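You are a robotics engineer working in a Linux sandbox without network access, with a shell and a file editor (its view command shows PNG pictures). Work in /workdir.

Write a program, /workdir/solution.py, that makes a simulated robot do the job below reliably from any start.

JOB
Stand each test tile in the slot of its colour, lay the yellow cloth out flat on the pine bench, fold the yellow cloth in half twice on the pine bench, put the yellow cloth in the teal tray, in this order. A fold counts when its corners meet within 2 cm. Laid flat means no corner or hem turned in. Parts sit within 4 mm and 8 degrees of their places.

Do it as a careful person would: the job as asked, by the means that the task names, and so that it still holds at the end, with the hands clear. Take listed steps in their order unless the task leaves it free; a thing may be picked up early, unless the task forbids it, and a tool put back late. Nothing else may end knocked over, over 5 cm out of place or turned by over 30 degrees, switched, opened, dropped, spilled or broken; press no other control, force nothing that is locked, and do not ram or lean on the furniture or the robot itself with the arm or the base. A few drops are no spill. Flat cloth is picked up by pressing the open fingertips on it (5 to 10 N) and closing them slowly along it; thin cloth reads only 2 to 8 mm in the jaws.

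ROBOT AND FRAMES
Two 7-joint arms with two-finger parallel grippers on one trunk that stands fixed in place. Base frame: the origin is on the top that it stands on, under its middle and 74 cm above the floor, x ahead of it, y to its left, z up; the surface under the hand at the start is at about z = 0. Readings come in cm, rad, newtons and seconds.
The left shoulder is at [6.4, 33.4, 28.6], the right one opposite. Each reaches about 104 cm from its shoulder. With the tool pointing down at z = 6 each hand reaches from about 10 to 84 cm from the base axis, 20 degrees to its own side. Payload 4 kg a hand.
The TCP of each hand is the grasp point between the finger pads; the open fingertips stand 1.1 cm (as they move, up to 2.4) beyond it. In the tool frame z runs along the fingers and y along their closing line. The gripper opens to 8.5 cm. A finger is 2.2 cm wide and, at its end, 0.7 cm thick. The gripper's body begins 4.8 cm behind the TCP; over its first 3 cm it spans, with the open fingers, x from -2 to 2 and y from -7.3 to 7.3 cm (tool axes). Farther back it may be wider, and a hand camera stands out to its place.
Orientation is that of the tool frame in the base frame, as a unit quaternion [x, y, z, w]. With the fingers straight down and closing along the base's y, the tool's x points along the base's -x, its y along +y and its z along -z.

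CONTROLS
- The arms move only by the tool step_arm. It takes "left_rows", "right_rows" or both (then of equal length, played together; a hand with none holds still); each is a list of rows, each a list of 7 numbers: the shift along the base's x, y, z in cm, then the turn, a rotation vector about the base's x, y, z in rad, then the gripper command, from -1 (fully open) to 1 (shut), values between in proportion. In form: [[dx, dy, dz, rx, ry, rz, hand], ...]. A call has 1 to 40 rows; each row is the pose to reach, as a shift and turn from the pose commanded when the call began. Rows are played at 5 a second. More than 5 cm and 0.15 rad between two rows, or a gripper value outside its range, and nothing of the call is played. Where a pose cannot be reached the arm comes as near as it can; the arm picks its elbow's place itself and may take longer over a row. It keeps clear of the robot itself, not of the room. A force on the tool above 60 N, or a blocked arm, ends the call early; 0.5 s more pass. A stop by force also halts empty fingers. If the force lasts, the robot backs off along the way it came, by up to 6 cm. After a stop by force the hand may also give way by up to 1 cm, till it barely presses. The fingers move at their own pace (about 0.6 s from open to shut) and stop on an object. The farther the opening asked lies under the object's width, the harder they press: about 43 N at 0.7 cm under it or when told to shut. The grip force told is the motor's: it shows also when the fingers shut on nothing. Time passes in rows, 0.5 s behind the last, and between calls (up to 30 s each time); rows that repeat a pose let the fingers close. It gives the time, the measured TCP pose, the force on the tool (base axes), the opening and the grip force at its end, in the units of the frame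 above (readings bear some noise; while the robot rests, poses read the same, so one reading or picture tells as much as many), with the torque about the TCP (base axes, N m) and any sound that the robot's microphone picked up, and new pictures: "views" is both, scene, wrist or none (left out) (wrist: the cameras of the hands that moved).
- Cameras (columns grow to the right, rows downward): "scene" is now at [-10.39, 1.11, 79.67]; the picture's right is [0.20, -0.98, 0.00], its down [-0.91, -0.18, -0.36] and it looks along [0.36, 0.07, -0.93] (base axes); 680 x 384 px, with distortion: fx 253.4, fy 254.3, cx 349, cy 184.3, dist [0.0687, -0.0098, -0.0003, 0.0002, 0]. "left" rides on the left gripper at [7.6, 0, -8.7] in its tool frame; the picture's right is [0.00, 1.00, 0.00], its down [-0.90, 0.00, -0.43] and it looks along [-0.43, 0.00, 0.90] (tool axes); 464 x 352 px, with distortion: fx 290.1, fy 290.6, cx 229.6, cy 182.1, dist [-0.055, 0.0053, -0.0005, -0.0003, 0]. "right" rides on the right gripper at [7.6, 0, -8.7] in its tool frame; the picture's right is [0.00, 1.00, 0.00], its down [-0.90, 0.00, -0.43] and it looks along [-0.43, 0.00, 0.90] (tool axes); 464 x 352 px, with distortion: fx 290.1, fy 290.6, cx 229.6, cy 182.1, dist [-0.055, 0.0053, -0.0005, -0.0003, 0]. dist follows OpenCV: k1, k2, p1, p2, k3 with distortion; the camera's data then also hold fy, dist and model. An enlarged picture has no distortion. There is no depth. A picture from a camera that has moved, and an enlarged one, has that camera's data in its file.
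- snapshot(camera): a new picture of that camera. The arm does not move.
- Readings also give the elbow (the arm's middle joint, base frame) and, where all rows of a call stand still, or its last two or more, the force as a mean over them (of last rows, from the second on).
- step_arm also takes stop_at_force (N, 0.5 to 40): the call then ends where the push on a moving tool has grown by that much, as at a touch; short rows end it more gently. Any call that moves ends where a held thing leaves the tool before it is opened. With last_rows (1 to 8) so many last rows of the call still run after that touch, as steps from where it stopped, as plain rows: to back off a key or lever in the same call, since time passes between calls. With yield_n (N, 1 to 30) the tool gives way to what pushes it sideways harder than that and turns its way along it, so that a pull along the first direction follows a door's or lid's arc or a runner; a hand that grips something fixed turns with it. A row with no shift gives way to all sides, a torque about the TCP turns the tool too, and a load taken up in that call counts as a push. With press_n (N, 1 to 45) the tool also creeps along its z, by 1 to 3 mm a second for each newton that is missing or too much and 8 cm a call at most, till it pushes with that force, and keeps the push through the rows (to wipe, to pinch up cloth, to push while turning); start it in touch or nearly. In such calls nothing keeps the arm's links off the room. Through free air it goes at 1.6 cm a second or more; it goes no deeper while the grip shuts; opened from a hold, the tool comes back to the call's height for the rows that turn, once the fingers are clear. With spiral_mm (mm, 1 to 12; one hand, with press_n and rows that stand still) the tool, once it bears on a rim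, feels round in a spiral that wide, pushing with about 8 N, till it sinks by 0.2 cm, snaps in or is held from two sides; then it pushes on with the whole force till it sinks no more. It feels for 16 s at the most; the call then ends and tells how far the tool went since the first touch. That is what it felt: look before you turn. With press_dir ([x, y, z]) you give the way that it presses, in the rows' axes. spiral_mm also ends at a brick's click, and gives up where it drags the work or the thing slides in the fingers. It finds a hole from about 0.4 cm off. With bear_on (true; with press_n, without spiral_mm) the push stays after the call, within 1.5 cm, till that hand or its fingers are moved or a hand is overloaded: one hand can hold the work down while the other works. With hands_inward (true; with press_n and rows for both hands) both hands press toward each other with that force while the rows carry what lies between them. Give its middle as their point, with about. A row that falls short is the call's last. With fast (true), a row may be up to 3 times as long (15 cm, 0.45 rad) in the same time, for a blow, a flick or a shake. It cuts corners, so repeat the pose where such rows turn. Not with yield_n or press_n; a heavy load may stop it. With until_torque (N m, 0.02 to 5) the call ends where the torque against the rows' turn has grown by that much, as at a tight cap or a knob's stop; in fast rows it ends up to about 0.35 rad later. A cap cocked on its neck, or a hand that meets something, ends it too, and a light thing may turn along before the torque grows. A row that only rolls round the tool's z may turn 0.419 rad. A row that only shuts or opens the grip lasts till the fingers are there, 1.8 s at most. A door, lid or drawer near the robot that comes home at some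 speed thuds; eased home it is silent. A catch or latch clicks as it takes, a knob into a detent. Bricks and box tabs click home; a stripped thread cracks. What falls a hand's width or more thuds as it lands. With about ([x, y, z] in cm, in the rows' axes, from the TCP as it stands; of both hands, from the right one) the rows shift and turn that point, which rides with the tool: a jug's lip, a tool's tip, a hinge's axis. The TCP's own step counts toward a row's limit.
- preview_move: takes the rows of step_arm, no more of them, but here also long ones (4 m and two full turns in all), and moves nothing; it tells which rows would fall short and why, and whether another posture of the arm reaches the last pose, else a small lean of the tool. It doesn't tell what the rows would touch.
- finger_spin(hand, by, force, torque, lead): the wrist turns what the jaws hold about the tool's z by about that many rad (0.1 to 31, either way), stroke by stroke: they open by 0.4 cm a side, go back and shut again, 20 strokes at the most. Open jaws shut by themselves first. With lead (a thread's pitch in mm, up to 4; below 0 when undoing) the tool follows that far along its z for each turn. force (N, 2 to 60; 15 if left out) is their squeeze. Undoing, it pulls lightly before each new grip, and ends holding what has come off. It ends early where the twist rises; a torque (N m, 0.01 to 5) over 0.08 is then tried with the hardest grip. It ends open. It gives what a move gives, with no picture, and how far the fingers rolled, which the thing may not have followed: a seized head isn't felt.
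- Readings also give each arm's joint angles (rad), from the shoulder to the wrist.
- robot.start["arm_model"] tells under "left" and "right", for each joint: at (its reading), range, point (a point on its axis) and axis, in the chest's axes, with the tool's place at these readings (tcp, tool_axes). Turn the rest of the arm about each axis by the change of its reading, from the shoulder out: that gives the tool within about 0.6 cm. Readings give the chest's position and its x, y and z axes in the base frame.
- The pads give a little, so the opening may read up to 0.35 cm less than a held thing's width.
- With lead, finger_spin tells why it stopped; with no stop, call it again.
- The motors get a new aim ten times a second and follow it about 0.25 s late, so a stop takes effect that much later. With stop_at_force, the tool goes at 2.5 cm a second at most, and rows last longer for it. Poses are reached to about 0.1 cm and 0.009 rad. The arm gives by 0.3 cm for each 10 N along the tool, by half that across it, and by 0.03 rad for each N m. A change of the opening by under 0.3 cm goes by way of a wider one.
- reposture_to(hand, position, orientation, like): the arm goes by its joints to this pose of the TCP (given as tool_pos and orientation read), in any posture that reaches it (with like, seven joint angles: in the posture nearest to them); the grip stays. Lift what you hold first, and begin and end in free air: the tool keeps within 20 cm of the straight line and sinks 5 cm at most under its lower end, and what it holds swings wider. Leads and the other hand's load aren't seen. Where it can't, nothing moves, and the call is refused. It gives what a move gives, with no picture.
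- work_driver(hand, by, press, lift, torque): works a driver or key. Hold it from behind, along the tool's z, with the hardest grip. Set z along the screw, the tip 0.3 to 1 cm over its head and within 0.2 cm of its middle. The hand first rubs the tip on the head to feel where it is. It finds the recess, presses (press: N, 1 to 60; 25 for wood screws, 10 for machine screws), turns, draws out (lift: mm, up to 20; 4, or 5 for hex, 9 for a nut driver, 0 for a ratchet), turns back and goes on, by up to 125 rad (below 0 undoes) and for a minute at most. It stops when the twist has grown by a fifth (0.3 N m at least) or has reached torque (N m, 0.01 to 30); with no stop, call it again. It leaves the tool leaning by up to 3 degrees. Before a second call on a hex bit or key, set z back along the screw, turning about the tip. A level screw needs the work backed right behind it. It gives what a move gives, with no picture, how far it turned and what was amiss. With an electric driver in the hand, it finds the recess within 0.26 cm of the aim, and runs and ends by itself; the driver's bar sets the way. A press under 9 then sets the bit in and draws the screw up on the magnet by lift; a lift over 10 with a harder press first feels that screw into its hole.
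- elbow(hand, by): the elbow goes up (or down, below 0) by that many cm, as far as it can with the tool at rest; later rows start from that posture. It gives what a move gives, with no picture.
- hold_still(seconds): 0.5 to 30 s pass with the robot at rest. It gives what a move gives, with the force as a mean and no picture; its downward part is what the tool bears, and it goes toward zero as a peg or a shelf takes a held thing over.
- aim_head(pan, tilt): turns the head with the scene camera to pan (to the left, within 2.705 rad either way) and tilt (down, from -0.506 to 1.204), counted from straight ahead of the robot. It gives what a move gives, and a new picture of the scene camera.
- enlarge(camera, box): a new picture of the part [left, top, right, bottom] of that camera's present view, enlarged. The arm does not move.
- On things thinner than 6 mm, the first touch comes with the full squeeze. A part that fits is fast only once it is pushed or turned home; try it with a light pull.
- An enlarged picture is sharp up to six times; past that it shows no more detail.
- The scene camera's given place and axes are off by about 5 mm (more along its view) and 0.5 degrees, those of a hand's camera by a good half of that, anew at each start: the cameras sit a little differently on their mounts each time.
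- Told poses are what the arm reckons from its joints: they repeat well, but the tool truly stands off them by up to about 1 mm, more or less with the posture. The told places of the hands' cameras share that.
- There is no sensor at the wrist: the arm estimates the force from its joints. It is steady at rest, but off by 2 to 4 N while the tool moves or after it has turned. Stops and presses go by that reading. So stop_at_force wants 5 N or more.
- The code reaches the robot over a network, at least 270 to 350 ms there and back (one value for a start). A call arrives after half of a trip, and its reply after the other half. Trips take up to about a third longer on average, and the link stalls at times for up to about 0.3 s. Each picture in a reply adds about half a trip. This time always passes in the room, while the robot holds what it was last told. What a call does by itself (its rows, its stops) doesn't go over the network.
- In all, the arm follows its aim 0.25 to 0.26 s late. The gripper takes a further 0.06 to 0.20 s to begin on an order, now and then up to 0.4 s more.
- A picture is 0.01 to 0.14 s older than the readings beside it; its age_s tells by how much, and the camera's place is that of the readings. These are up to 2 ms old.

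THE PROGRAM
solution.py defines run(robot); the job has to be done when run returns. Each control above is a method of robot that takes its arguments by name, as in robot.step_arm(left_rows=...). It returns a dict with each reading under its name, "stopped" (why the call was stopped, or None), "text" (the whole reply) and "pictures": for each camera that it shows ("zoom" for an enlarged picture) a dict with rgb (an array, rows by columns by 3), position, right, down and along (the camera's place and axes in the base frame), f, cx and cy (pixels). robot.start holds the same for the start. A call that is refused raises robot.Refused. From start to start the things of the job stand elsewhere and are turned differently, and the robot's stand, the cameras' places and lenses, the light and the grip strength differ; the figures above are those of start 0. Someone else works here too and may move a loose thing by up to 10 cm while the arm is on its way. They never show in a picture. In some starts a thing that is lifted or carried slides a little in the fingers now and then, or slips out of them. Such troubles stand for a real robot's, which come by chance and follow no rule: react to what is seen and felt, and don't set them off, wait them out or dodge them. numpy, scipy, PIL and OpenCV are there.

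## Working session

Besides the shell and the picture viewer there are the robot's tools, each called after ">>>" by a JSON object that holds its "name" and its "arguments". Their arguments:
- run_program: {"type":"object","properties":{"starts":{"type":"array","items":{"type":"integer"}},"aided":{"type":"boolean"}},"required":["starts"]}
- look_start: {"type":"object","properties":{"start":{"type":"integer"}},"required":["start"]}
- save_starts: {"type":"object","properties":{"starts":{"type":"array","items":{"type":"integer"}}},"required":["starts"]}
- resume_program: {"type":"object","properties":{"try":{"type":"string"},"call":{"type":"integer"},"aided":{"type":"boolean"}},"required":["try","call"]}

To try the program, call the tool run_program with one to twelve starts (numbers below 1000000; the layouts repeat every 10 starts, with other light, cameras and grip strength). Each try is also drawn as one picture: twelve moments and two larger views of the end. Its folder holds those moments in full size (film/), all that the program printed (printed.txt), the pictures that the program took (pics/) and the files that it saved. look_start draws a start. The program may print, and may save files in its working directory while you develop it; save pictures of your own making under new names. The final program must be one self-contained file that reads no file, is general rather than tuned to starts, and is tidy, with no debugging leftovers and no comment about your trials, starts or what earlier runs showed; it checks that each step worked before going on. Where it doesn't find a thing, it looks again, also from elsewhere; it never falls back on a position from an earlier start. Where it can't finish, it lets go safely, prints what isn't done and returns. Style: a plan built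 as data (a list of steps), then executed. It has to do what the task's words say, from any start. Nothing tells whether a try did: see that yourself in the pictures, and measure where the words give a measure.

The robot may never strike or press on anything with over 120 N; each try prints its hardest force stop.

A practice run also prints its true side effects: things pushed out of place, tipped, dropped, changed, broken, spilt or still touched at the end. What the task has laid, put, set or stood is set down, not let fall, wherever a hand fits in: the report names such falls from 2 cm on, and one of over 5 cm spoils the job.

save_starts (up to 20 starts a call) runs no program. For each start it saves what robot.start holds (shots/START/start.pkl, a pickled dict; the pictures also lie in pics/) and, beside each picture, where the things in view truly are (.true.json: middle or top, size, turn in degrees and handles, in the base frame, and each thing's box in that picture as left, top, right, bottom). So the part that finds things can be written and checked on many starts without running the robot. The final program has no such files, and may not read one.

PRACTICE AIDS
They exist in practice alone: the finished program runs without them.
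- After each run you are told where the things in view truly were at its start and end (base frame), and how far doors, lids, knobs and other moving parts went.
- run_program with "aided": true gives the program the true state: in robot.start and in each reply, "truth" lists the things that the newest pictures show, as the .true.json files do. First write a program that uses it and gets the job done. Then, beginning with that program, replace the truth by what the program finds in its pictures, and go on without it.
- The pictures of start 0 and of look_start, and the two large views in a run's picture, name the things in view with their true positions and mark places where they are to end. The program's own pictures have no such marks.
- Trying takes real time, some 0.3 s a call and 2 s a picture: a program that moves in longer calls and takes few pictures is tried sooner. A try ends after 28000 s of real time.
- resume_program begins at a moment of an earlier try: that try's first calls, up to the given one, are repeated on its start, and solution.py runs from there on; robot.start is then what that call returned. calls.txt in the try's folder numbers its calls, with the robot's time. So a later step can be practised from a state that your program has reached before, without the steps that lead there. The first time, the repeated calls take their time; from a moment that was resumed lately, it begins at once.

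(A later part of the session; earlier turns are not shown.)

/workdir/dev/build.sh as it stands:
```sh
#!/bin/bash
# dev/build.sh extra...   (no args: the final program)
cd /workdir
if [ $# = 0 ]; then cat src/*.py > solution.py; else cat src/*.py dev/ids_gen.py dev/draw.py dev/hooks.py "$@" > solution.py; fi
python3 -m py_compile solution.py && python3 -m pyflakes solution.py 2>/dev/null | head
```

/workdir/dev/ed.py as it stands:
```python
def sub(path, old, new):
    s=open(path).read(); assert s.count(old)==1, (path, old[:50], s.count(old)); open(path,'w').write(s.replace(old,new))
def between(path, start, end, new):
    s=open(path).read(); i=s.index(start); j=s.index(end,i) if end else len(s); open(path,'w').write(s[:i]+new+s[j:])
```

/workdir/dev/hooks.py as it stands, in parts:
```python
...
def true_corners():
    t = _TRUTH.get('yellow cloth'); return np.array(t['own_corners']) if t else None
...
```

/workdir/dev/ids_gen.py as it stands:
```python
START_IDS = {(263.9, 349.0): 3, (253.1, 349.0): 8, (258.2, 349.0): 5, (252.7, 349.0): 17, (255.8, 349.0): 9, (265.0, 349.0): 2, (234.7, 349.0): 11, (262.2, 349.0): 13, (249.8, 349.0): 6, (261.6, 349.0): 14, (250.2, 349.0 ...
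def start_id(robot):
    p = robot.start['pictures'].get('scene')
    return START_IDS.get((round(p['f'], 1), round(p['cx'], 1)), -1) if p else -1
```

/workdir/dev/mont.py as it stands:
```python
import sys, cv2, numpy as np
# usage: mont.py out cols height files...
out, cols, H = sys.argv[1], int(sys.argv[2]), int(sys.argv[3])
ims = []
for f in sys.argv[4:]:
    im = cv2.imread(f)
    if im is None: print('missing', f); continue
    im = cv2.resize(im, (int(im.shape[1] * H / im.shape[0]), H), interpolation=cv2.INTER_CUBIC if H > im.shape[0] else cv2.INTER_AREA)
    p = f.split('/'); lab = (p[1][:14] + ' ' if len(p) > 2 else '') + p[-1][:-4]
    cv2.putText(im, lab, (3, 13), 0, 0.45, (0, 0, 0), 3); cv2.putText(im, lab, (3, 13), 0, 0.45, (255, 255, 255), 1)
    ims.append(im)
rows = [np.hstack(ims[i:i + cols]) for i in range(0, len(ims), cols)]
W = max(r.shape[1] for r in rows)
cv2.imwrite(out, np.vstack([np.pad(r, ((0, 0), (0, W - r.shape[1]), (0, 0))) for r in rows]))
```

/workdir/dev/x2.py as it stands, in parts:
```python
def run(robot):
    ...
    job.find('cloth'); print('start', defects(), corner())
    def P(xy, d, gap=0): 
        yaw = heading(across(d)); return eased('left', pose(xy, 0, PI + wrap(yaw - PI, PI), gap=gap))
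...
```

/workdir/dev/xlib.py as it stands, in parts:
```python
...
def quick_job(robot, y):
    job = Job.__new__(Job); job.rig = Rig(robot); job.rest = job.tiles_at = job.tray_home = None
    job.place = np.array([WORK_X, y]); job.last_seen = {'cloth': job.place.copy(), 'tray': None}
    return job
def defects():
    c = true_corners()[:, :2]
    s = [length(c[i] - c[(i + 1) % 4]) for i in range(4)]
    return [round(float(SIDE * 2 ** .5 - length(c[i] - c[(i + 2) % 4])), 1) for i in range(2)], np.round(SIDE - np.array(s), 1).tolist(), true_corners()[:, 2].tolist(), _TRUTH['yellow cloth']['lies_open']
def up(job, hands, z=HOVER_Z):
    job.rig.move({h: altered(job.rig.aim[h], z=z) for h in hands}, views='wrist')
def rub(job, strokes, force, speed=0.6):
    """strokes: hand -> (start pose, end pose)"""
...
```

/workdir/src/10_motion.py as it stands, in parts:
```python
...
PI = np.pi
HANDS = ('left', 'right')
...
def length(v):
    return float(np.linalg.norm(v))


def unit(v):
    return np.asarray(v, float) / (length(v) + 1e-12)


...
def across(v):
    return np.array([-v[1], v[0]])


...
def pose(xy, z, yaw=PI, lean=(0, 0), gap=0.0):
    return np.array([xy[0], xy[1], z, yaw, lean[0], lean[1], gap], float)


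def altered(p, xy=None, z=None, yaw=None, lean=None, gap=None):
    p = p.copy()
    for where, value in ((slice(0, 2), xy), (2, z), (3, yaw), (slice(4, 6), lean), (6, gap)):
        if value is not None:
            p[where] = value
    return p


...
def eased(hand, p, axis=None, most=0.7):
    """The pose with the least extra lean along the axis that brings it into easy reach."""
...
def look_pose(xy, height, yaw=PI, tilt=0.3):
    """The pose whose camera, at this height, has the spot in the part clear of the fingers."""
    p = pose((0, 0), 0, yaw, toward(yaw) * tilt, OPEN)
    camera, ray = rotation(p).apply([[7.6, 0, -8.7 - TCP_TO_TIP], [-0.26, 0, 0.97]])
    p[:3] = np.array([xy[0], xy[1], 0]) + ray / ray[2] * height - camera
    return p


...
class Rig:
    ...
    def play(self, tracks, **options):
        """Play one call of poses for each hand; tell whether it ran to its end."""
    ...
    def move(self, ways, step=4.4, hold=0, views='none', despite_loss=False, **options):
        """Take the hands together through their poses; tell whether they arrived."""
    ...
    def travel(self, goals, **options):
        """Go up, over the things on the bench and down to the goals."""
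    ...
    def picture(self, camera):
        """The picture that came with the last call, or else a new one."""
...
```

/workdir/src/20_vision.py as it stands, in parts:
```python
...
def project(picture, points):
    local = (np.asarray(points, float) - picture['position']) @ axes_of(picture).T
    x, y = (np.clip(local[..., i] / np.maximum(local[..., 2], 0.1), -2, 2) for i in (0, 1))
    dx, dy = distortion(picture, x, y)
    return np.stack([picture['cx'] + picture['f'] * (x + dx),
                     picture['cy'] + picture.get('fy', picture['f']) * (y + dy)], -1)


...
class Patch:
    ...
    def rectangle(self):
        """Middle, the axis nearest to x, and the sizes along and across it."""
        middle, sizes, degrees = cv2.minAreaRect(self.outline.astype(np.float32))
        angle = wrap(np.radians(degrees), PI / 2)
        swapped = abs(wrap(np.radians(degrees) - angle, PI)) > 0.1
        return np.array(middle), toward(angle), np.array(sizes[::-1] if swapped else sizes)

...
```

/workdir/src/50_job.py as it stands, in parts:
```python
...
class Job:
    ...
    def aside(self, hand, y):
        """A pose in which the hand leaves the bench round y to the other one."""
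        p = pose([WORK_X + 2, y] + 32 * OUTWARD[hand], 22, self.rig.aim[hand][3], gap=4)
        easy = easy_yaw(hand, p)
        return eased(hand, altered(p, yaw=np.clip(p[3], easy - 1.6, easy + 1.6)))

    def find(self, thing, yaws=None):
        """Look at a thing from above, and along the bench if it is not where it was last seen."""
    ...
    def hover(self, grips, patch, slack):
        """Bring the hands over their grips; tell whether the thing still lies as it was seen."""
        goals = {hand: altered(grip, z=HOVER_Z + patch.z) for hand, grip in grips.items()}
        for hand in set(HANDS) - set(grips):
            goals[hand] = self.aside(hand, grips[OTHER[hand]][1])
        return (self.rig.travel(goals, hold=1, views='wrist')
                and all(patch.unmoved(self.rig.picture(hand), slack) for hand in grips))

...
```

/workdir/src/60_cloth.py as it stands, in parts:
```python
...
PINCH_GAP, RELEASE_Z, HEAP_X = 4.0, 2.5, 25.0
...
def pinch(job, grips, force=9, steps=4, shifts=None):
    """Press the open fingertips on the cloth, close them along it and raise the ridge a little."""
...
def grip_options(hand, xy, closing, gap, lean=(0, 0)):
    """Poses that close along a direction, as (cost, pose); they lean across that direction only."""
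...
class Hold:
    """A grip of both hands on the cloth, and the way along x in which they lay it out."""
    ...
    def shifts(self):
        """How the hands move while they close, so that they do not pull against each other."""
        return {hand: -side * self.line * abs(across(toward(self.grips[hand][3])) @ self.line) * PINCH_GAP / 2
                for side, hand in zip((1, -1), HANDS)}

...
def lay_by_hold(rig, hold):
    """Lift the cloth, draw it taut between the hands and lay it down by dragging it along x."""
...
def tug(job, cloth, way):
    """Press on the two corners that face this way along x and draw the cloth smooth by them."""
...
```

>>> {"name": "resume_program", "arguments": {"try": "019_start4", "call": 52, "aided": true}}

```text
start 4: the program crashed; ended at 185 s after 4 calls; force stops 0; side effects: none; picture: runs/020_start4/film.png
truly, at the start (base frame, cm): curing rest middle [37.9, -75.8, 2.3], turned 92.0 degrees; green test tile middle [35.6, -88.8, 3.9], turned 92.0 degrees; red test tile middle [46.8, -88.4, 3.9], turned 92.0 degrees; cream test tile middle [30.0, -89.1, 3.9], turned 92.0 degrees; blue test tile middle [41.2, -88.6, 3.9], turned 92.0 degrees; yellow cloth middle [23.9, -29.1, 1.7], its own corners [[25.1, -27.3, 1.4], [36.3, -29.6, 1.0], [19.9, -35.1, 0.1], [12.4, -24.5, 0.1]], 28% lying open; pine bench top [17.0, -39.2, 0.0], turned -90.0 degrees; linen tray top [45.7, -33.0, 0.4], turned 88.0 degrees; curing leaflet middle [5.8, -74.9, 13.3], turned 104.0 degrees; blue work shorts middle [40.1, 1.9, 3.4], its own corners (two of the hem, then the upper outer ends) [[44.7, 0.9, 0.1], [43.8, 13.8, 0.1], [33.4, 13.7, 0.6], [30.8, -1.1, 0.2]], the middle of its top edge [38.1, 9.5, 0.1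], 18% lying open; curing board middle [38.1, -81.7, 0.5], turned 92.0 degrees
truly, at the end (base frame, cm): curing rest middle [37.9, -75.8, 2.3], turned 92.0 degrees; green test tile middle [35.6, -88.8, 3.9], turned 92.0 degrees; red test tile middle [46.8, -88.4, 3.9], turned 92.0 degrees; blue test tile middle [41.2, -88.6, 3.9], turned 92.0 degrees; yellow cloth middle [34.4, -25.8, 0.1], its own corners [[47.0, -11.8, 0.1], [48.5, -38.8, 0.1], [21.4, -39.5, 0.2], [22.1, -14.1, 0.1]], 98% lying open; pine bench top [17.0, -39.2, 0.0], turned -90.0 degrees; linen tray top [45.7, -57.0, 0.4], turned 89.0 degrees; blue work shorts middle [40.1, 1.9, 3.4], its own corners (two of the hem, then the upper outer ends) [[44.7, 0.9, 0.1], [43.8, 13.8, 0.1], [33.4, 13.7, 0.6], [30.8, -1.1, 0.2]], the middle of its top edge [38.1, 9.5, 0.1], 18% lying open; teal tray middle [45.7, -57.0, 1.3], turned 89.0 degrees
start ([1.3, 2.9], [0.6, 0.5, 2.2, 2.6], [0.1, 0.1, 0.2, 0.1], 0.98) (array([ 23.6, -41.1]), array([0.62404438, 0.7813889 ]))
Traceback (most recent call last):
  File "solution.py", line 1405, in run
    p, d = corner(); rub(job, {'left': (P(p + 2.4 * d, d), P(p + 7 * d, d))}, 10); show('inward')
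                     ~~~^^^^^^^^^^^^^^^^^^^^^^^^^^^^^^^^^^^^^^^^^^^^^^^^^^^^^^^^^
  File "solution.py", line 1392, in rub
    rig.play({h: [altered(a + s * (b - a), z=rig.aim[h][2]) for s in shares] for h, (a, b) in strokes.items()}, press_n=force, press_dir=[0, 0, -1])
    ~~~~~~~~^^^^^^^^^^^^^^^^^^^^^^^^^^^^^^^^^^^^^^^^^^^^^^^^^^^^^^^^^^^^^^^^^^^^^^^^^^^^^^^^^^^^^^^^^^^^^^^^^^^^^^^^^^^^^^^^^^^^^^^^^^^^^^^^^^^^^^^^
  File "solution.py", line 185, in play
    reply = self.call('step_arm', **rows, **options)
  File "solution.py", line 1335, in _logged
    r = _call(self, control, **k); self.n = getattr(self, 'n', 0) + 1
  File "solution.py", line 173, in call
    reply = getattr(self.robot, control)(**arguments)
Refused: row 1 steps farther than a row can; nothing moved
```

```bash
cd /workdir; cut -c1-330 runs/020_start4/log.txt; ls src dev | tr '\n' ' '
```

```text
      moved folded blue shorts [33.9, 44.5, 2.4] -> [34.7, 44.8, 0.8] 89.0 0
#1 178.3 find/look l[43.06, 5.97, 21.99, 3.14, -0.01, 0.0] g4.00 F2 r[36.73, -30.24, 41.15, 3.93, -0.21, -0.21] g8.52 F-1 [[47.0, -11.8, 0.1], [48.5, -38.8, 0.1], [21.4, -39.5, 0.2], [22.1, -14.1, 0.1]] 
== cloth 1 t 178.3 [ 34.7 -25.5] [27.8 28. ] misfit [1.7 1.3] open 0.98 sides [27.0, 27.1, 25.4, 25.0] diag 37.7 36.2 z [0.1, 0.1, 0.2, 0.1]
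#2 182.6 run/rub l[29.47, -28.31, 18.2, 2.63, -0.04, 0.15] g0.68 F1  
      TEXT ['left hand out of reach, approached as far as the arm can: row 11 (row 11: the arm would meet the other arm; short by 3.7 cm and 0.052 rad)'] [[12.0, 3.0, 57.0], [-1.0, -38.0, 70.0]]
#3 184.1 run/rub l[29.47, -28.3, 18.19, 2.63, -0.04, 0.15] g0.00 F1  
      TEXT ['left hand out of reach, approached as far as the arm can: row 1 (row 1: the arm would meet the other arm; short by 2.3 cm and 0.017 rad)'] [[12.0, 3.0, 57.0], [-1.0, -38.0, 70.0]]
dev: base.py build.sh col.py collect.py draw.py e1.py e10.py e11.py e2.py e3.py e4.py e5.py e6.py e7.py e8.py e9.py ed.py hooks.py ids.py ids_gen.py lib.py mock.py mont.py rounds.py t1.py t2.py t3.py t4.py t5.py t6.py t7.py t8.py t9.py vis.py x1.py x2.py xlib.py  src: 10_motion.py 20_vision.py 30_shape.py 40_parts.py 50_job.py 55_tiles.py 60_cloth.py 65_fold.py 70_plan.py 
```

```bash
cd /workdir && python3 - <<'E'
exec(open('dev/ed.py').read())
sub('dev/x2.py',"K = 2","K = 3")
sub('dev/x2.py',"    def P(xy","    rig.travel({'right': job.aside('right', -20)})\n    def P(xy")
E
dev/build.sh dev/xlib.py dev/x2.py
```

```text
(no output)
```

>>> {"name": "resume_program", "arguments": {"try": "019_start4", "call": 52, "aided": true}}

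```text
start 4: the program ran to its end; ended at 229 s after 22 calls; force stops 0; side effects: none; picture: runs/021_start4/film.png
truly, at the start (base frame, cm): curing rest middle [37.9, -75.8, 2.3], turned 92.0 degrees; green test tile middle [35.6, -88.8, 3.9], turned 92.0 degrees; red test tile middle [46.8, -88.4, 3.9], turned 92.0 degrees; cream test tile middle [30.0, -89.1, 3.9], turned 92.0 degrees; blue test tile middle [41.2, -88.6, 3.9], turned 92.0 degrees; yellow cloth middle [23.9, -29.1, 1.7], its own corners [[25.1, -27.3, 1.4], [36.3, -29.6, 1.0], [19.9, -35.1, 0.1], [12.4, -24.5, 0.1]], 28% lying open; pine bench top [17.0, -39.2, 0.0], turned -90.0 degrees; linen tray top [45.7, -33.0, 0.4], turned 88.0 degrees; curing leaflet middle [5.8, -74.9, 13.3], turned 104.0 degrees; blue work shorts middle [40.1, 1.9, 3.4], its own corners (two of the hem, then the upper outer ends) [[44.7, 0.9, 0.1], [43.8, 13.8, 0.1], [33.4, 13.7, 0.6], [30.8, -1.1, 0.2]], the middle of its top edge [38.1, 9.5, 0.1], 18% lying open; curing board middle [38.1, -81.7, 0.5], turned 92.0 degrees
truly, at the end (base frame, cm): curing rest middle [37.9, -75.8, 2.3], turned 92.0 degrees; green test tile middle [35.6, -88.8, 3.9], turned 92.0 degrees; red test tile middle [46.8, -88.4, 3.9], turned 92.0 degrees; cream test tile middle [30.0, -89.1, 3.9], turned 92.0 degrees; blue test tile middle [41.2, -88.6, 3.9], turned 92.0 degrees; yellow cloth middle [28.3, -20.3, 0.5], its own corners [[39.8, -10.3, 0.1], [41.6, -31.4, 0.1], [19.5, -33.1, 0.5], [14.6, -7.2, 0.1]], 72% lying open; pine bench top [17.0, -39.2, 0.0], turned -90.0 degrees; blue work shorts middle [40.1, 1.9, 3.4], its own corners (two of the hem, then the upper outer ends) [[44.7, 0.9,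 0.1], [43.8, 13.8, 0.1], [33.4, 13.7, 0.6], [30.8, -1.1, 0.2]], the middle of its top edge [38.1, 9.5, 0.1], 18% lying open; teal tray middle [45.7, -57.0, 1.3], turned 89.0 degrees
start ([1.3, 2.9], [0.6, 0.5, 2.2, 2.6], [0.1, 0.1, 0.2, 0.1], 0.98) (array([ 19.9, -12.5]), array([ 0.73608488, -0.67688924]))
inward ([1.4, 4.6], [0.6, 0.5, 3.6, 3.4], [0.1, 0.1, 0.2, 0.1], 0.96)
back ([1.2, 3.9], [0.5, 0.8, 2.9, 3.0], [0.1, 0.1, 0.2, 0.1], 0.97)
reverse ([1.2, 4.2], [0.5, 0.8, 3.1, 3.1], [0.1, 0.1, 0.2, 0.1], 0.97)
wipe ([13.1, 6.9], [7.5, 5.6, 9.5, 5.4], [0.1, 0.1, 0.2, 4.2], 0.54)
pull from under ([8.5, 2.8], [6.4, 5.4, 1.2, 2.2], [0.1, 0.1, 0.5, 0.1], 0.72)
```

```bash
cd /workdir && cut -c1-200 runs/021_start4/log.txt | tail -22; python3 dev/mont.py tmp/m.png 3 400 runs/021_start4/e*.png
```

```text
      moved folded blue shorts [33.9, 44.5, 2.4] -> [34.7, 44.8, 0.8] 89.0 0
#2 181.3 _run_code/run r[42.97, -52.08, 21.94, 3.93, 0.0, 0.0] g3.96 F-0  
#3 184.4 run/rub l[21.68, -14.15, 4.97, 3.97, -0.0, -0.0] g0.00 F2  
#4 185.6 run/rub l[21.67, -14.08, 0.64, 3.97, -0.0, -0.0] g0.00 F3  
#5 189.6 run/rub l[25.01, -17.32, 0.14, 3.96, -0.0, 0.0] g0.00 F10  
#6 190.9 rub/up l[25.01, -17.27, 7.85, 3.96, 0.01, 0.01] g0.00 F0  
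#7 192.5 run/rub l[25.86, -17.91, 5.0, 3.97, -0.0, -0.01] g0.00 F0  
#8 193.7 run/rub l[25.76, -17.88, 0.58, 3.96, -0.0, 0.0] g0.00 F2  
#9 198.0 run/rub l[22.19, -14.72, 0.1, 3.97, -0.0, 0.01] g0.00 F6  
#10 199.2 rub/up l[22.09, -14.47, 7.86, 3.97, -0.0, 0.0] g0.00 F0  
#11 201.0 run/rub l[19.37, -11.98, 5.04, 3.97, -0.0, -0.0] g0.00 F2  
#12 202.3 run/rub l[19.41, -11.97, 0.6, 3.97, 0.0, 0.0] g0.00 F1  
#13 207.5 run/rub l[19.56, -12.06, -0.23, 3.97, -0.0, 0.0] g4.72 F12  
#14 208.7 rub/up l[19.34, -11.84, 7.83, 3.97, -0.0, 0.0] g4.52 F0  
#15 212.3 run/rub l[21.67, -13.97, 5.0, 3.97, 0.01, -0.0] g0.00 F0 r[33.38, -24.66, 5.0, 3.14, 0.0, 0.01] g0.00 F0  
#16 213.5 run/rub l[21.72, -13.99, 0.67, 3.98, -0.0, -0.0] g0.00 F1 r[33.44, -24.82, 0.55, 3.15, -0.0, -0.0] g0.00 F-1  
#17 218.3 run/rub l[17.29, -9.94, 0.11, 3.98, -0.02, 0.02] g0.00 F7 r[32.95, -24.34, 0.1, 3.15, 0.01, -0.02] g0.00 F8  
#18 219.6 rub/up l[16.6, -9.35, 7.8, 3.98, -0.01, 0.01] g0.00 F1 r[33.27, -24.6, 7.96, 3.15, 0.0, -0.01] g0.00 F-2  
#19 221.4 run/rub l[16.47, -8.82, 4.89, 3.97, 0.0, -0.0] g0.00 F1 r[31.94, -22.9, 4.98, 3.14, -0.0, 0.01] g0.00 F-0  
#20 222.6 run/rub l[16.74, -8.91, 0.61, 3.98, -0.01, -0.01] g0.00 F1 r[31.87, -22.56, 0.6, 3.14, -0.0, 0.0] g0.00 F-0  
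#21 226.8 run/rub l[17.24, -9.54, 0.11, 3.98, -0.01, 0.01] g0.00 F8 r[34.8, -25.65, 0.2, 3.15, 0.02, -0.01] g0.00 F8  
#22 228.1 rub/up l[16.64, -9.05, 7.71, 3.97, 0.0, 0.0] g0.00 F0 r[35.45, -26.05, 8.01, 3.14, 0.0, -0.0] g0.00 F1  
```

View /workdir/tmp/m.png

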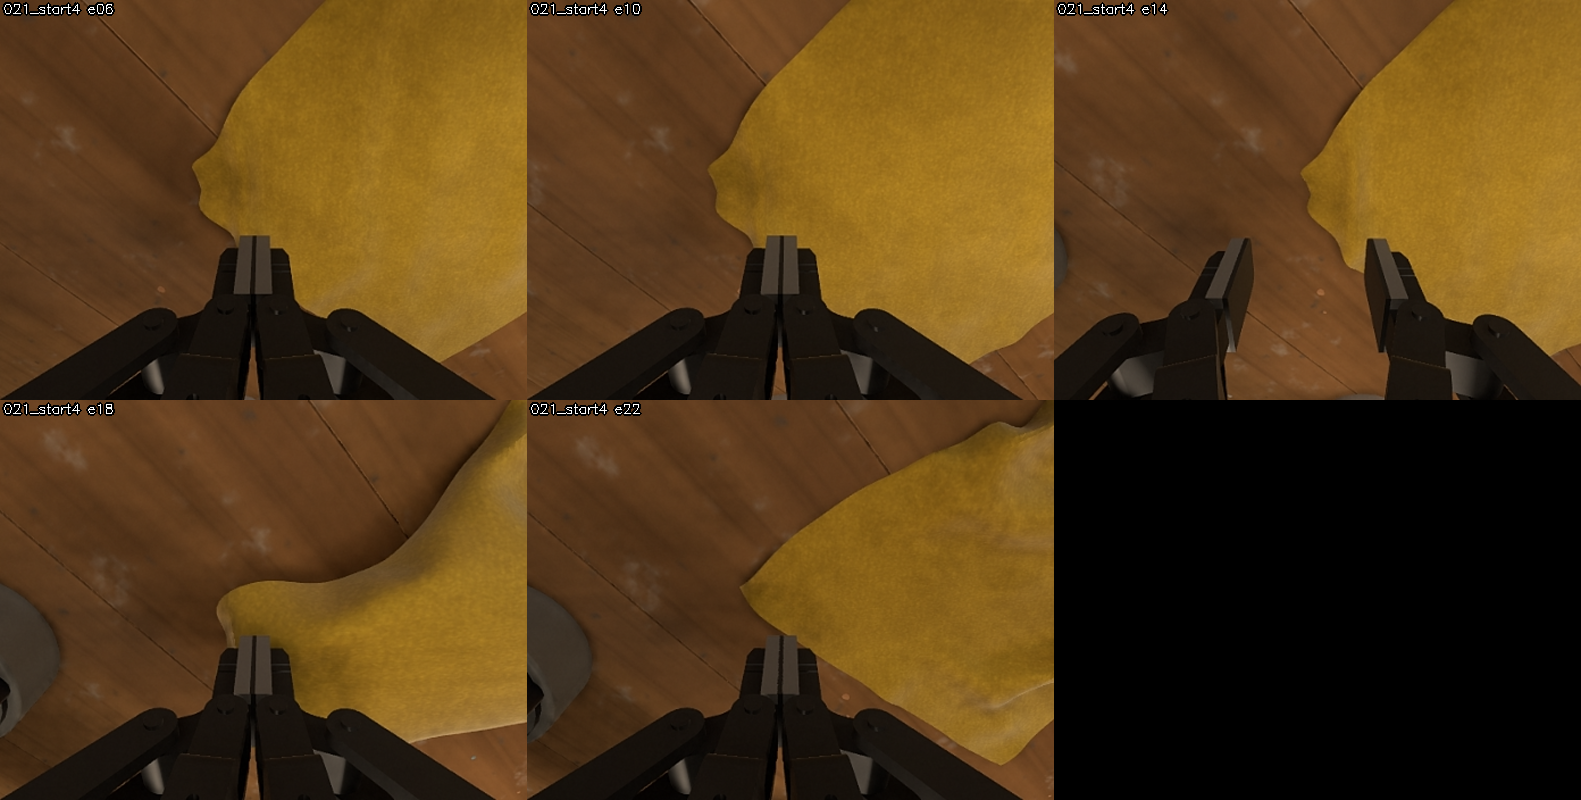

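```bash
cd /workdir
cat >> dev/xlib.py <<'E'
def bear(job, hand, p, force):
    rig = job.rig
    rig.travel({hand: altered(p, z=5)}); rig.move({hand: altered(p, z=0.6 + length(p[4:6]))}, step=2.5)
    rig.play({hand: [rig.aim[hand]] * 6}, press_n=force, press_dir=[0, 0, -1], bear_on=True)
E
cat > dev/x2.py <<'E'
def run(robot):
    job = quick_job(robot, -26); rig = job.rig
    K, O = 3, 2
    def corner():
        c = true_corners()[:, :2]; p = c[(K + 1) % 4] + c[(K + 3) % 4] - c[(K + 2) % 4]
        u = unit(c[O] - p); return p, u, across(u) * np.sign(across(u) @ (c.mean(0) - p))
    def show(s):
        print(s, defects()); cv2.imwrite('e%02d.png' % rig.n, rig.picture('left')['rgb'][..., ::-1]); return defects()[0][K % 2] < 1.2
    job.find('cloth'); print('start', defects())
    rig.travel({'right': job.aside('right', -20)})
    def P(xy, hand='left'): return eased(hand, pose(xy, 0, PI))
    for force, inset in ((4, 2.0), (8, 2.0), (8, 1.2)):
        p, u, v = corner()
        bear(job, 'right', P(p + 25 * u + inset * v, 'right'), 2.5 * force)
        rub(job, {'left': (P(p + 6 * u + inset * v), P(p - 1.5 * u + inset * v))}, force)
        up(job, ['right']); rig.move({'left': altered(rig.aim['left'], z=12)}, views='wrist')
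        if show('wipe %s %s' % (force, inset)): return
E
dev/build.sh dev/xlib.py dev/x2.py
```

```text
(no output)
```

>>> {"name": "resume_program", "arguments": {"try": "019_start4", "call": 52, "aided": true}}

```text
start 4: the program ran to its end; ended at 236 s after 29 calls; force stops 0; side effects: none; picture: runs/022_start4/film.png
truly, at the start (base frame, cm): curing rest middle [37.9, -75.8, 2.3], turned 92.0 degrees; green test tile middle [35.6, -88.8, 3.9], turned 92.0 degrees; red test tile middle [46.8, -88.4, 3.9], turned 92.0 degrees; cream test tile middle [30.0, -89.1, 3.9], turned 92.0 degrees; blue test tile middle [41.2, -88.6, 3.9], turned 92.0 degrees; yellow cloth middle [23.9, -29.1, 1.7], its own corners [[25.1, -27.3, 1.4], [36.3, -29.6, 1.0], [19.9, -35.1, 0.1], [12.4, -24.5, 0.1]], 28% lying open; pine bench top [17.0, -39.2, 0.0], turned -90.0 degrees; linen tray top [45.7, -33.0, 0.4], turned 88.0 degrees; curing leaflet middle [5.8, -74.9, 13.3], turned 104.0 degrees; blue work shorts middle [40.1, 1.9, 3.4], its own corners (two of the hem, then the upper outer ends) [[44.7, 0.9, 0.1], [43.8, 13.8, 0.1], [33.4, 13.7, 0.6], [30.8, -1.1, 0.2]], the middle of its top edge [38.1, 9.5, 0.1], 18% lying open; curing board middle [38.1, -81.7, 0.5], turned 92.0 degrees
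truly, at the end (base frame, cm): curing rest middle [37.9, -75.8, 2.3], turned 92.0 degrees; green test tile middle [35.6, -88.8, 3.9], turned 92.0 degrees; red test tile middle [46.8, -88.4, 3.9], turned 92.0 degrees; cream test tile middle [30.0, -89.1, 3.9], turned 92.0 degrees; blue test tile middle [41.2, -88.6, 3.9], turned 92.0 degrees; yellow cloth middle [34.2, -25.5, 0.1], its own corners [[47.2, -11.7, 0.1], [47.9, -38.8, 0.1], [21.0, -38.5, 0.4], [22.0, -13.4, 0.1]], 98% lying open; pine bench top [17.0, -39.2, 0.0], turned -90.0 degrees; blue work shorts middle [40.1, 1.9, 3.4], its own corners (two of the hem, then the upper outer ends) [[44.7, 0.9, 0.1], [43.8, 13.8, 0.1], [33.4, 13.7, 0.6], [30.8, -1.1, 0.2]], the middle of its top edge [38.1, 9.5, 0.1], 18% lying open; teal tray middle [45.7, -57.0, 1.3], turned 89.0 degrees; curing leaflet middle [5.8, -74.9, 13.3], turned 104.0 degrees
start ([1.3, 2.9], [0.6, 0.5, 2.2, 2.6], [0.1, 0.1, 0.2, 0.1], 0.98)
wipe 4 2.0 ([1.4, 3.1], [0.6, 0.7, 2.6, 2.4], [0.1, 0.1, 0.2, 0.1], 0.97)
wipe 8 2.0 ([1.6, 3.0], [0.5, 0.8, 2.5, 2.5], [0.1, 0.1, 0.4, 0.1], 0.98)
wipe 8 1.2 ([1.6, 2.8], [0.5, 0.7, 2.5, 2.3], [0.1, 0.1, 0.4, 0.1], 0.98)
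```

```bash
cd /workdir; d=$(ls -d runs/*_start4 | tail -1); cut -c1-120 $d/log.txt | grep -E "rub|bear" | head -24; python3 dev/mont.py tmp/m.png 3 400 $d/e*.png
```

```text
#3 184.3 run/bear r[23.21, -37.38, 5.02, 3.15, 0.3, -0.06] g0.00 F-0  
#4 185.6 run/bear r[23.26, -37.31, 0.89, 3.14, 0.29, -0.07] g0.00 F1  
#5 187.6 run/bear r[23.36, -37.31, 0.43, 3.14, 0.28, -0.07] g0.00 F7  
#6 190.9 run/rub l[22.17, -18.41, 5.02, 3.14, 0.0, -0.0] g0.00 F0  
#7 192.2 run/rub l[22.24, -18.34, 0.54, 3.15, -0.0, 0.01] g0.00 F0  
#8 197.2 run/rub l[21.93, -11.04, 0.11, 3.13, -0.0, 0.0] g0.00 F4  
#9 198.4 rub/up l[21.85, -10.78, 7.89, 3.14, -0.0, 0.0] g0.00 F1  
#12 202.8 run/bear r[23.24, -37.12, 5.0, 3.14, 0.3, -0.07] g0.00 F0  
#13 204.1 run/bear r[23.14, -37.11, 0.94, 3.14, 0.29, -0.06] g0.00 F2  
#14 206.1 run/bear r[23.14, -37.06, 0.29, 3.14, 0.29, -0.07] g0.00 F21  
#15 208.4 run/rub l[22.49, -18.11, 5.03, 3.15, 0.0, -0.0] g0.00 F1  
#16 209.6 run/rub l[22.37, -18.08, 0.54, 3.15, 0.0, -0.0] g0.00 F1  
#17 214.7 run/rub l[22.29, -11.2, 0.13, 3.14, -0.01, 0.01] g0.00 F7  
#18 216.0 rub/up l[22.14, -10.66, 7.69, 3.14, -0.0, 0.0] g0.00 F2  
#21 220.3 run/bear r[22.22, -36.43, 5.06, 3.15, 0.35, -0.07] g0.00 F0  
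#22 221.6 run/bear r[22.25, -36.45, 0.85, 3.15, 0.34, -0.07] g0.00 F1  
#23 223.7 run/bear r[22.35, -36.47, 0.46, 3.14, 0.34, -0.07] g0.00 F18  
#24 225.9 run/rub l[21.74, -17.45, 4.89, 3.14, -0.0, -0.0] g0.00 F0  
#25 227.2 run/rub l[21.68, -17.46, 0.65, 3.14, -0.0, 0.0] g0.00 F1  
#26 232.2 run/rub l[21.68, -10.42, 0.12, 3.15, 0.0, 0.01] g0.00 F6  
#27 233.5 rub/up l[21.64, -10.01, 7.81, 3.15, 0.01, 0.0] g0.00 F1  
```

View /workdir/tmp/m.png

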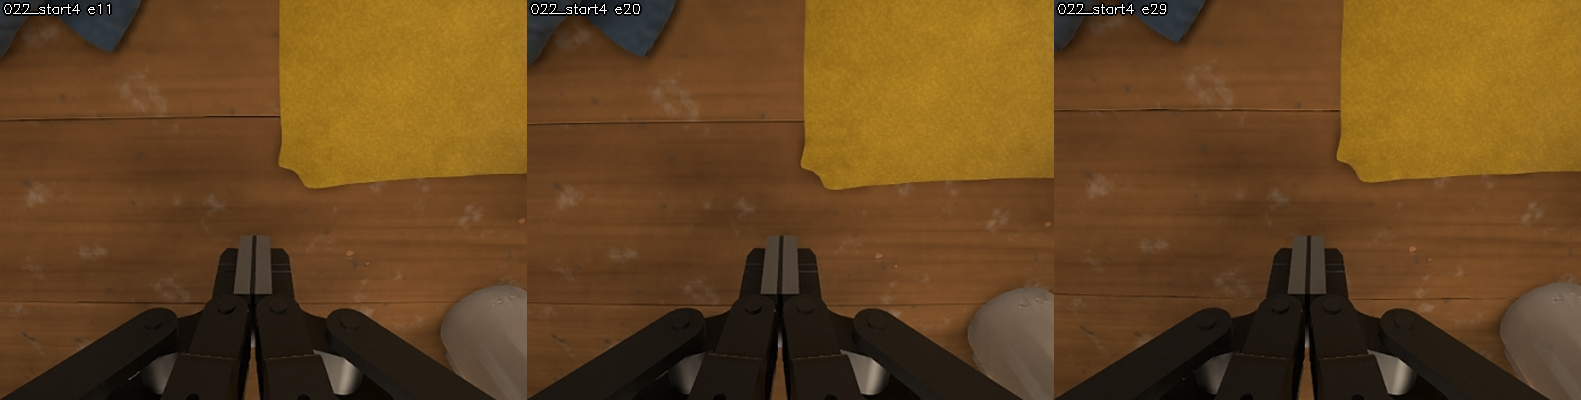

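```bash
cd /workdir
cat >> dev/xlib.py <<'E'
def hem_hold(job, side, way, lengthwise, deep, shallow=1.8):
    """hold the hem that faces side (+-x) and lay toward way"""
    cloth = job.find('cloth'); middle, axis, sizes = cloth.rectangle(); grips = {}
    for s, hand in zip((1, -1), HANDS):
        a, b = (shallow, deep) if lengthwise else (deep, shallow)
        xy = middle + side * axis * (sizes[0] / 2 - a) + s * across(axis) * (sizes[1] / 2 - b)
        grips[hand] = min(grip_options(hand, xy, across(axis) if lengthwise else axis, PINCH_GAP), key=lambda o: o[0] + 0.2 * abs(o[1][3] - PI + s * 0.3))[1]
    hold = Hold(job, cloth, grips, True); hold.way = way
    job.hover(grips, cloth, 1.2); ok = pinch(job, grips, shifts=hold.shifts())
    if ok: lay_by_hold(job.rig, hold)
    return ok
E
cat > dev/x2.py <<'E'
def run(robot):
    job = quick_job(robot, -26); rig = job.rig
    def show(s):
        cloth = job.find('cloth'); print(s, defects()); return cloth
    hem_hold(job, 1, -1, False, 4.6); cloth = show('flipped')
    tug(job, cloth, 1); cloth = show('tug far')
    tug(job, cloth, -1); cloth = show('tug near')
    K, O = 3, 2
    def corner():
        c = true_corners()[:, :2]; p = c[(K + 1) % 4] + c[(K + 3) % 4] - c[(K + 2) % 4]
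        u = unit(c[O] - p); return p, u, across(u) * np.sign(across(u) @ (c.mean(0) - p))
    def P(xy, hand='left'): return eased(hand, pose(xy, 0, PI))
    for force, inset in ((5, 2.0), (8, 1.6)):
        if defects()[0][1] < 1.2: return
        p, u, v = corner()
        bear(job, 'right', P(p + 25 * u + inset * v, 'right'), 2.5 * force)
        rub(job, {'left': (P(p + 6 * u + inset * v), P(p - 1.5 * u + inset * v))}, force)
        up(job, ['right']); show('wipe')
E
dev/build.sh dev/xlib.py dev/x2.py
```

```text
(no output)
```

>>> {"name": "resume_program", "arguments": {"try": "019_start4", "call": 52, "aided": true}}

```text
start 4: the program ran to its end; ended at 289 s after 38 calls; force stops 0; side effects: none; picture: runs/023_start4/film.png
truly, at the start (base frame, cm): curing rest middle [37.9, -75.8, 2.3], turned 92.0 degrees; green test tile middle [35.6, -88.8, 3.9], turned 92.0 degrees; red test tile middle [46.8, -88.4, 3.9], turned 92.0 degrees; cream test tile middle [30.0, -89.1, 3.9], turned 92.0 degrees; blue test tile middle [41.2, -88.6, 3.9], turned 92.0 degrees; yellow cloth middle [23.9, -29.1, 1.7], its own corners [[25.1, -27.3, 1.4], [36.3, -29.6, 1.0], [19.9, -35.1, 0.1], [12.4, -24.5, 0.1]], 28% lying open; pine bench top [17.0, -39.2, 0.0], turned -90.0 degrees; linen tray top [45.7, -33.0, 0.4], turned 88.0 degrees; curing leaflet middle [5.8, -74.9, 13.3], turned 104.0 degrees; blue work shorts middle [40.1, 1.9, 3.4], its own corners (two of the hem, then the upper outer ends) [[44.7, 0.9, 0.1], [43.8, 13.8, 0.1], [33.4, 13.7, 0.6], [30.8, -1.1, 0.2]], the middle of its top edge [38.1, 9.5, 0.1], 18% lying open; curing board middle [38.1, -81.7, 0.5], turned 92.0 degrees
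truly, at the end (base frame, cm): curing rest middle [37.9, -75.8, 2.3], turned 92.0 degrees; green test tile middle [35.6, -88.8, 3.9], turned 92.0 degrees; red test tile middle [46.8, -88.4, 3.9], turned 92.0 degrees; cream test tile middle [30.0, -89.1, 3.9], turned 92.0 degrees; blue test tile middle [41.2, -88.6, 3.9], turned 92.0 degrees; yellow cloth middle [33.7, -26.4, 0.2], its own corners [[26.6, -12.2, 0.4], [28.7, -38.2, 0.3], [45.5, -41.2, 0.1], [45.6, -15.2, 1.2]], 82% lying open; pine bench top [17.0, -39.2, 0.0], turned -90.0 degrees; linen tray top [45.7, -57.0, 0.4], turned 89.0 degrees; blue work shorts middle [40.1, 1.9, 3.3], its own corners (two of the hem, then the upper outer ends) [[44.7, 0.9, 0.1], [43.8, 13.8, 0.1], [33.4, 13.7, 0.6], [30.8, -1.1, 0.2]], the middle of its top edge [38.1, 9.5, 0.1], 18% lying open; folded blue shorts middle [33.9, 44.5, 2.4], turned 91.0 degrees
flipped ([5.3, 9.3], [1.5, 9.9, 1.7, 8.6], [0.3, 0.5, 0.1, 1.3], 0.84)
tug far ([5.0, 8.7], [1.7, 9.6, 1.0, 8.2], [0.3, 0.5, 0.2, 1.2], 0.84)
tug near ([4.7, 8.8], [1.1, 9.9, 1.2, 8.0], [0.4, 0.3, 0.2, 1.2], 0.86)
wipe ([4.6, 10.2], [1.5, 10.5, 1.5, 8.5], [0.4, 0.3, 0.3, 1.2], 0.83)
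wipe ([4.4, 10.5], [1.5, 10.5, 1.6, 8.4], [0.4, 0.3, 0.1, 1.2], 0.82)
```

```bash
cd /workdir; d=$(ls -d runs/*_start4 | tail -1); python3 dev/mont.py tmp/m.png 5 352 $d/c*.png
```

```text
(no output)
```

View /workdir/tmp/m.png

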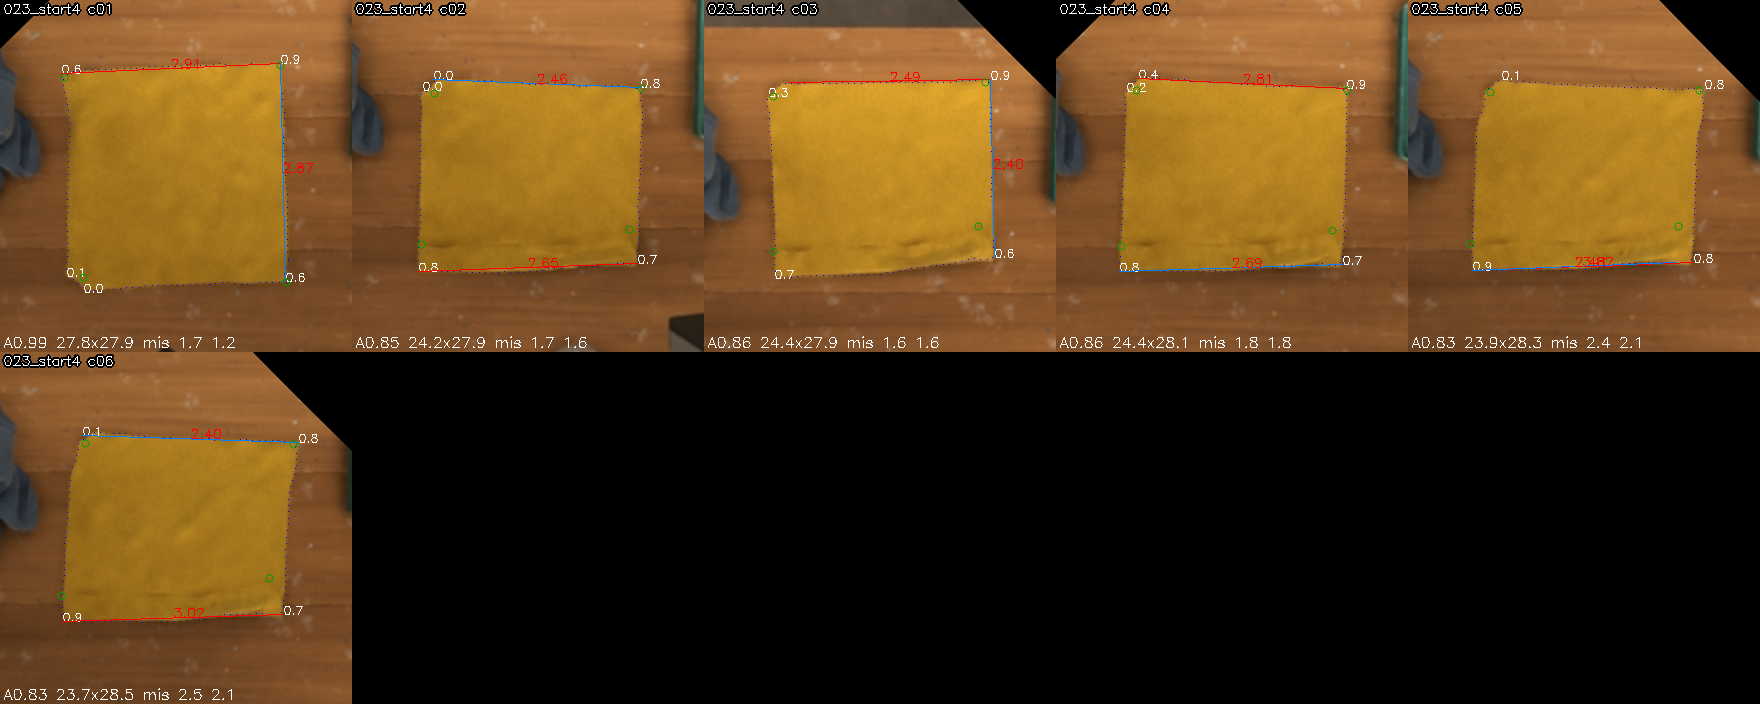

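```bash
cd /workdir && cat > dev/x2.py <<'E'
def run(robot):
    job = quick_job(robot, -26); rig = job.rig
    job.find('cloth'); rig.travel({'right': job.aside('right', -20)})
    c = true_corners()[3]; print(defects(), c)
    for k, (yaw, tilt) in enumerate(((PI, -0.1), (PI, 0.6), (PI * 1.5, 0.6), (PI * 0.6, 0.6))):
        p = look_pose(c[:2], 17 - 6 * max(tilt, 0), yaw, tilt); p[2] = max(p[2], 3)
        rig.travel({'left': p}, hold=2, views='wrist'); pic = rig.picture('left'); u, v = project(pic, c)
        z = robot.enlarge(camera='left', box=[int(max(u - 80, 0)), int(max(v - 70, 0)), int(min(u + 80, 463)), int(min(v + 70, 351))])['pictures']['zoom']
        im = np.ascontiguousarray(z['rgb'][..., ::-1]); z = dict(z, position=np.array(z['position'])); cv2.circle(im, tuple(int(x) for x in project(z, c)), 4, (255, 0, 0), 1)
        cv2.imwrite('e%d.png' % k, im)
E
dev/build.sh dev/xlib.py dev/x2.py; grep -B1 "== cloth 2" runs/023_start4/log.txt | cut -c1-40; head -3 runs/023_start4/calls.txt; tail -2 runs/023_start4/calls.txt
```

```text
#9 208.1 find/look l[42.97, 6.17, 21.88,
== cloth 2 t 208.1 [ 31.6 -26.9] [24.2 2
1 3.1 s step_arm
2 9.0 s step_arm
3 10.8 s step_arm
89 284.9 s step_arm
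90 289.0 s step_arm
```

```bash
cd /workdir && sed -i "s/    job.find('cloth'); rig.travel/    hem_hold(job, 1, -1, True, 4.6); job.find('cloth'); rig.travel/" dev/x2.py && dev/build.sh dev/xlib.py dev/x2.py
```

```text
(no output)
```

>>> {"name": "resume_program", "arguments": {"try": "019_start4", "call": 52, "aided": true}}

```text
start 4: the program ran to its end; ended at 228 s after 18 calls; force stops 0; side effects: work shorts is still touched; picture: runs/024_start4/film.png
truly, at the start (base frame, cm): curing rest middle [37.9, -75.8, 2.3], turned 92.0 degrees; green test tile middle [35.6, -88.8, 3.9], turned 92.0 degrees; red test tile middle [46.8, -88.4, 3.9], turned 92.0 degrees; cream test tile middle [30.0, -89.1, 3.9], turned 92.0 degrees; blue test tile middle [41.2, -88.6, 3.9], turned 92.0 degrees; yellow cloth middle [23.9, -29.1, 1.7], its own corners [[25.1, -27.3, 1.4], [36.3, -29.6, 1.0], [19.9, -35.1, 0.1], [12.4, -24.5, 0.1]], 28% lying open; pine bench top [17.0, -39.2, 0.0], turned -90.0 degrees; linen tray top [45.7, -33.0, 0.4], turned 88.0 degrees; curing leaflet middle [5.8, -74.9, 13.3], turned 104.0 degrees; blue work shorts middle [40.1, 1.9, 3.4], its own corners (two of the hem, then the upper outer ends) [[44.7, 0.9, 0.1], [43.8, 13.8, 0.1], [33.4, 13.7, 0.6], [30.8, -1.1, 0.2]], the middle of its top edge [38.1, 9.5, 0.1], 18% lying open; curing board middle [38.1, -81.7, 0.5], turned 92.0 degrees
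truly, at the end (base frame, cm): curing rest middle [37.9, -75.8, 2.3], turned 92.0 degrees; cream test tile middle [30.0, -89.1, 3.9], turned 92.0 degrees; yellow cloth middle [28.1, -26.4, 0.6], its own corners [[24.5, -17.1, 0.7], [25.7, -37.3, 0.2], [38.9, -40.0, 0.1], [37.6, -13.8, 1.3]], 67% lying open; pine bench top [17.0, -39.2, 0.0], turned -90.0 degrees; linen tray top [45.7, -57.0, 0.4], turned 89.0 degrees; blue work shorts middle [40.2, 1.6, 2.9], its own corners (two of the hem, then the upper outer ends) [[44.7, 0.9, 0.1], [43.6, 14.0, 0.1], [33.2, 13.5, 0.8], [30.8, -1.1, 0.2]], the middle of its top edge [38.1, 9.4, 0.2], 18% lying open; teal tray middle [45.7, -57.0, 1.3], turned 89.0 degrees; curing board middle [38.1, -81.7, 0.5], turned 92.0 degrees
([12.0, 12.7], [7.4, 14.1, 1.4, 14.1], [0.7, 0.2, 0.1, 1.3], 0.67) [ 37.6 -13.8   1.3]
```

```bash
cd /workdir; d=$(ls -d runs/*_start4 | tail -1); python3 dev/mont.py tmp/m.png 3 420 $d/c02.png $d/e*.png
```

```text
(no output)
```

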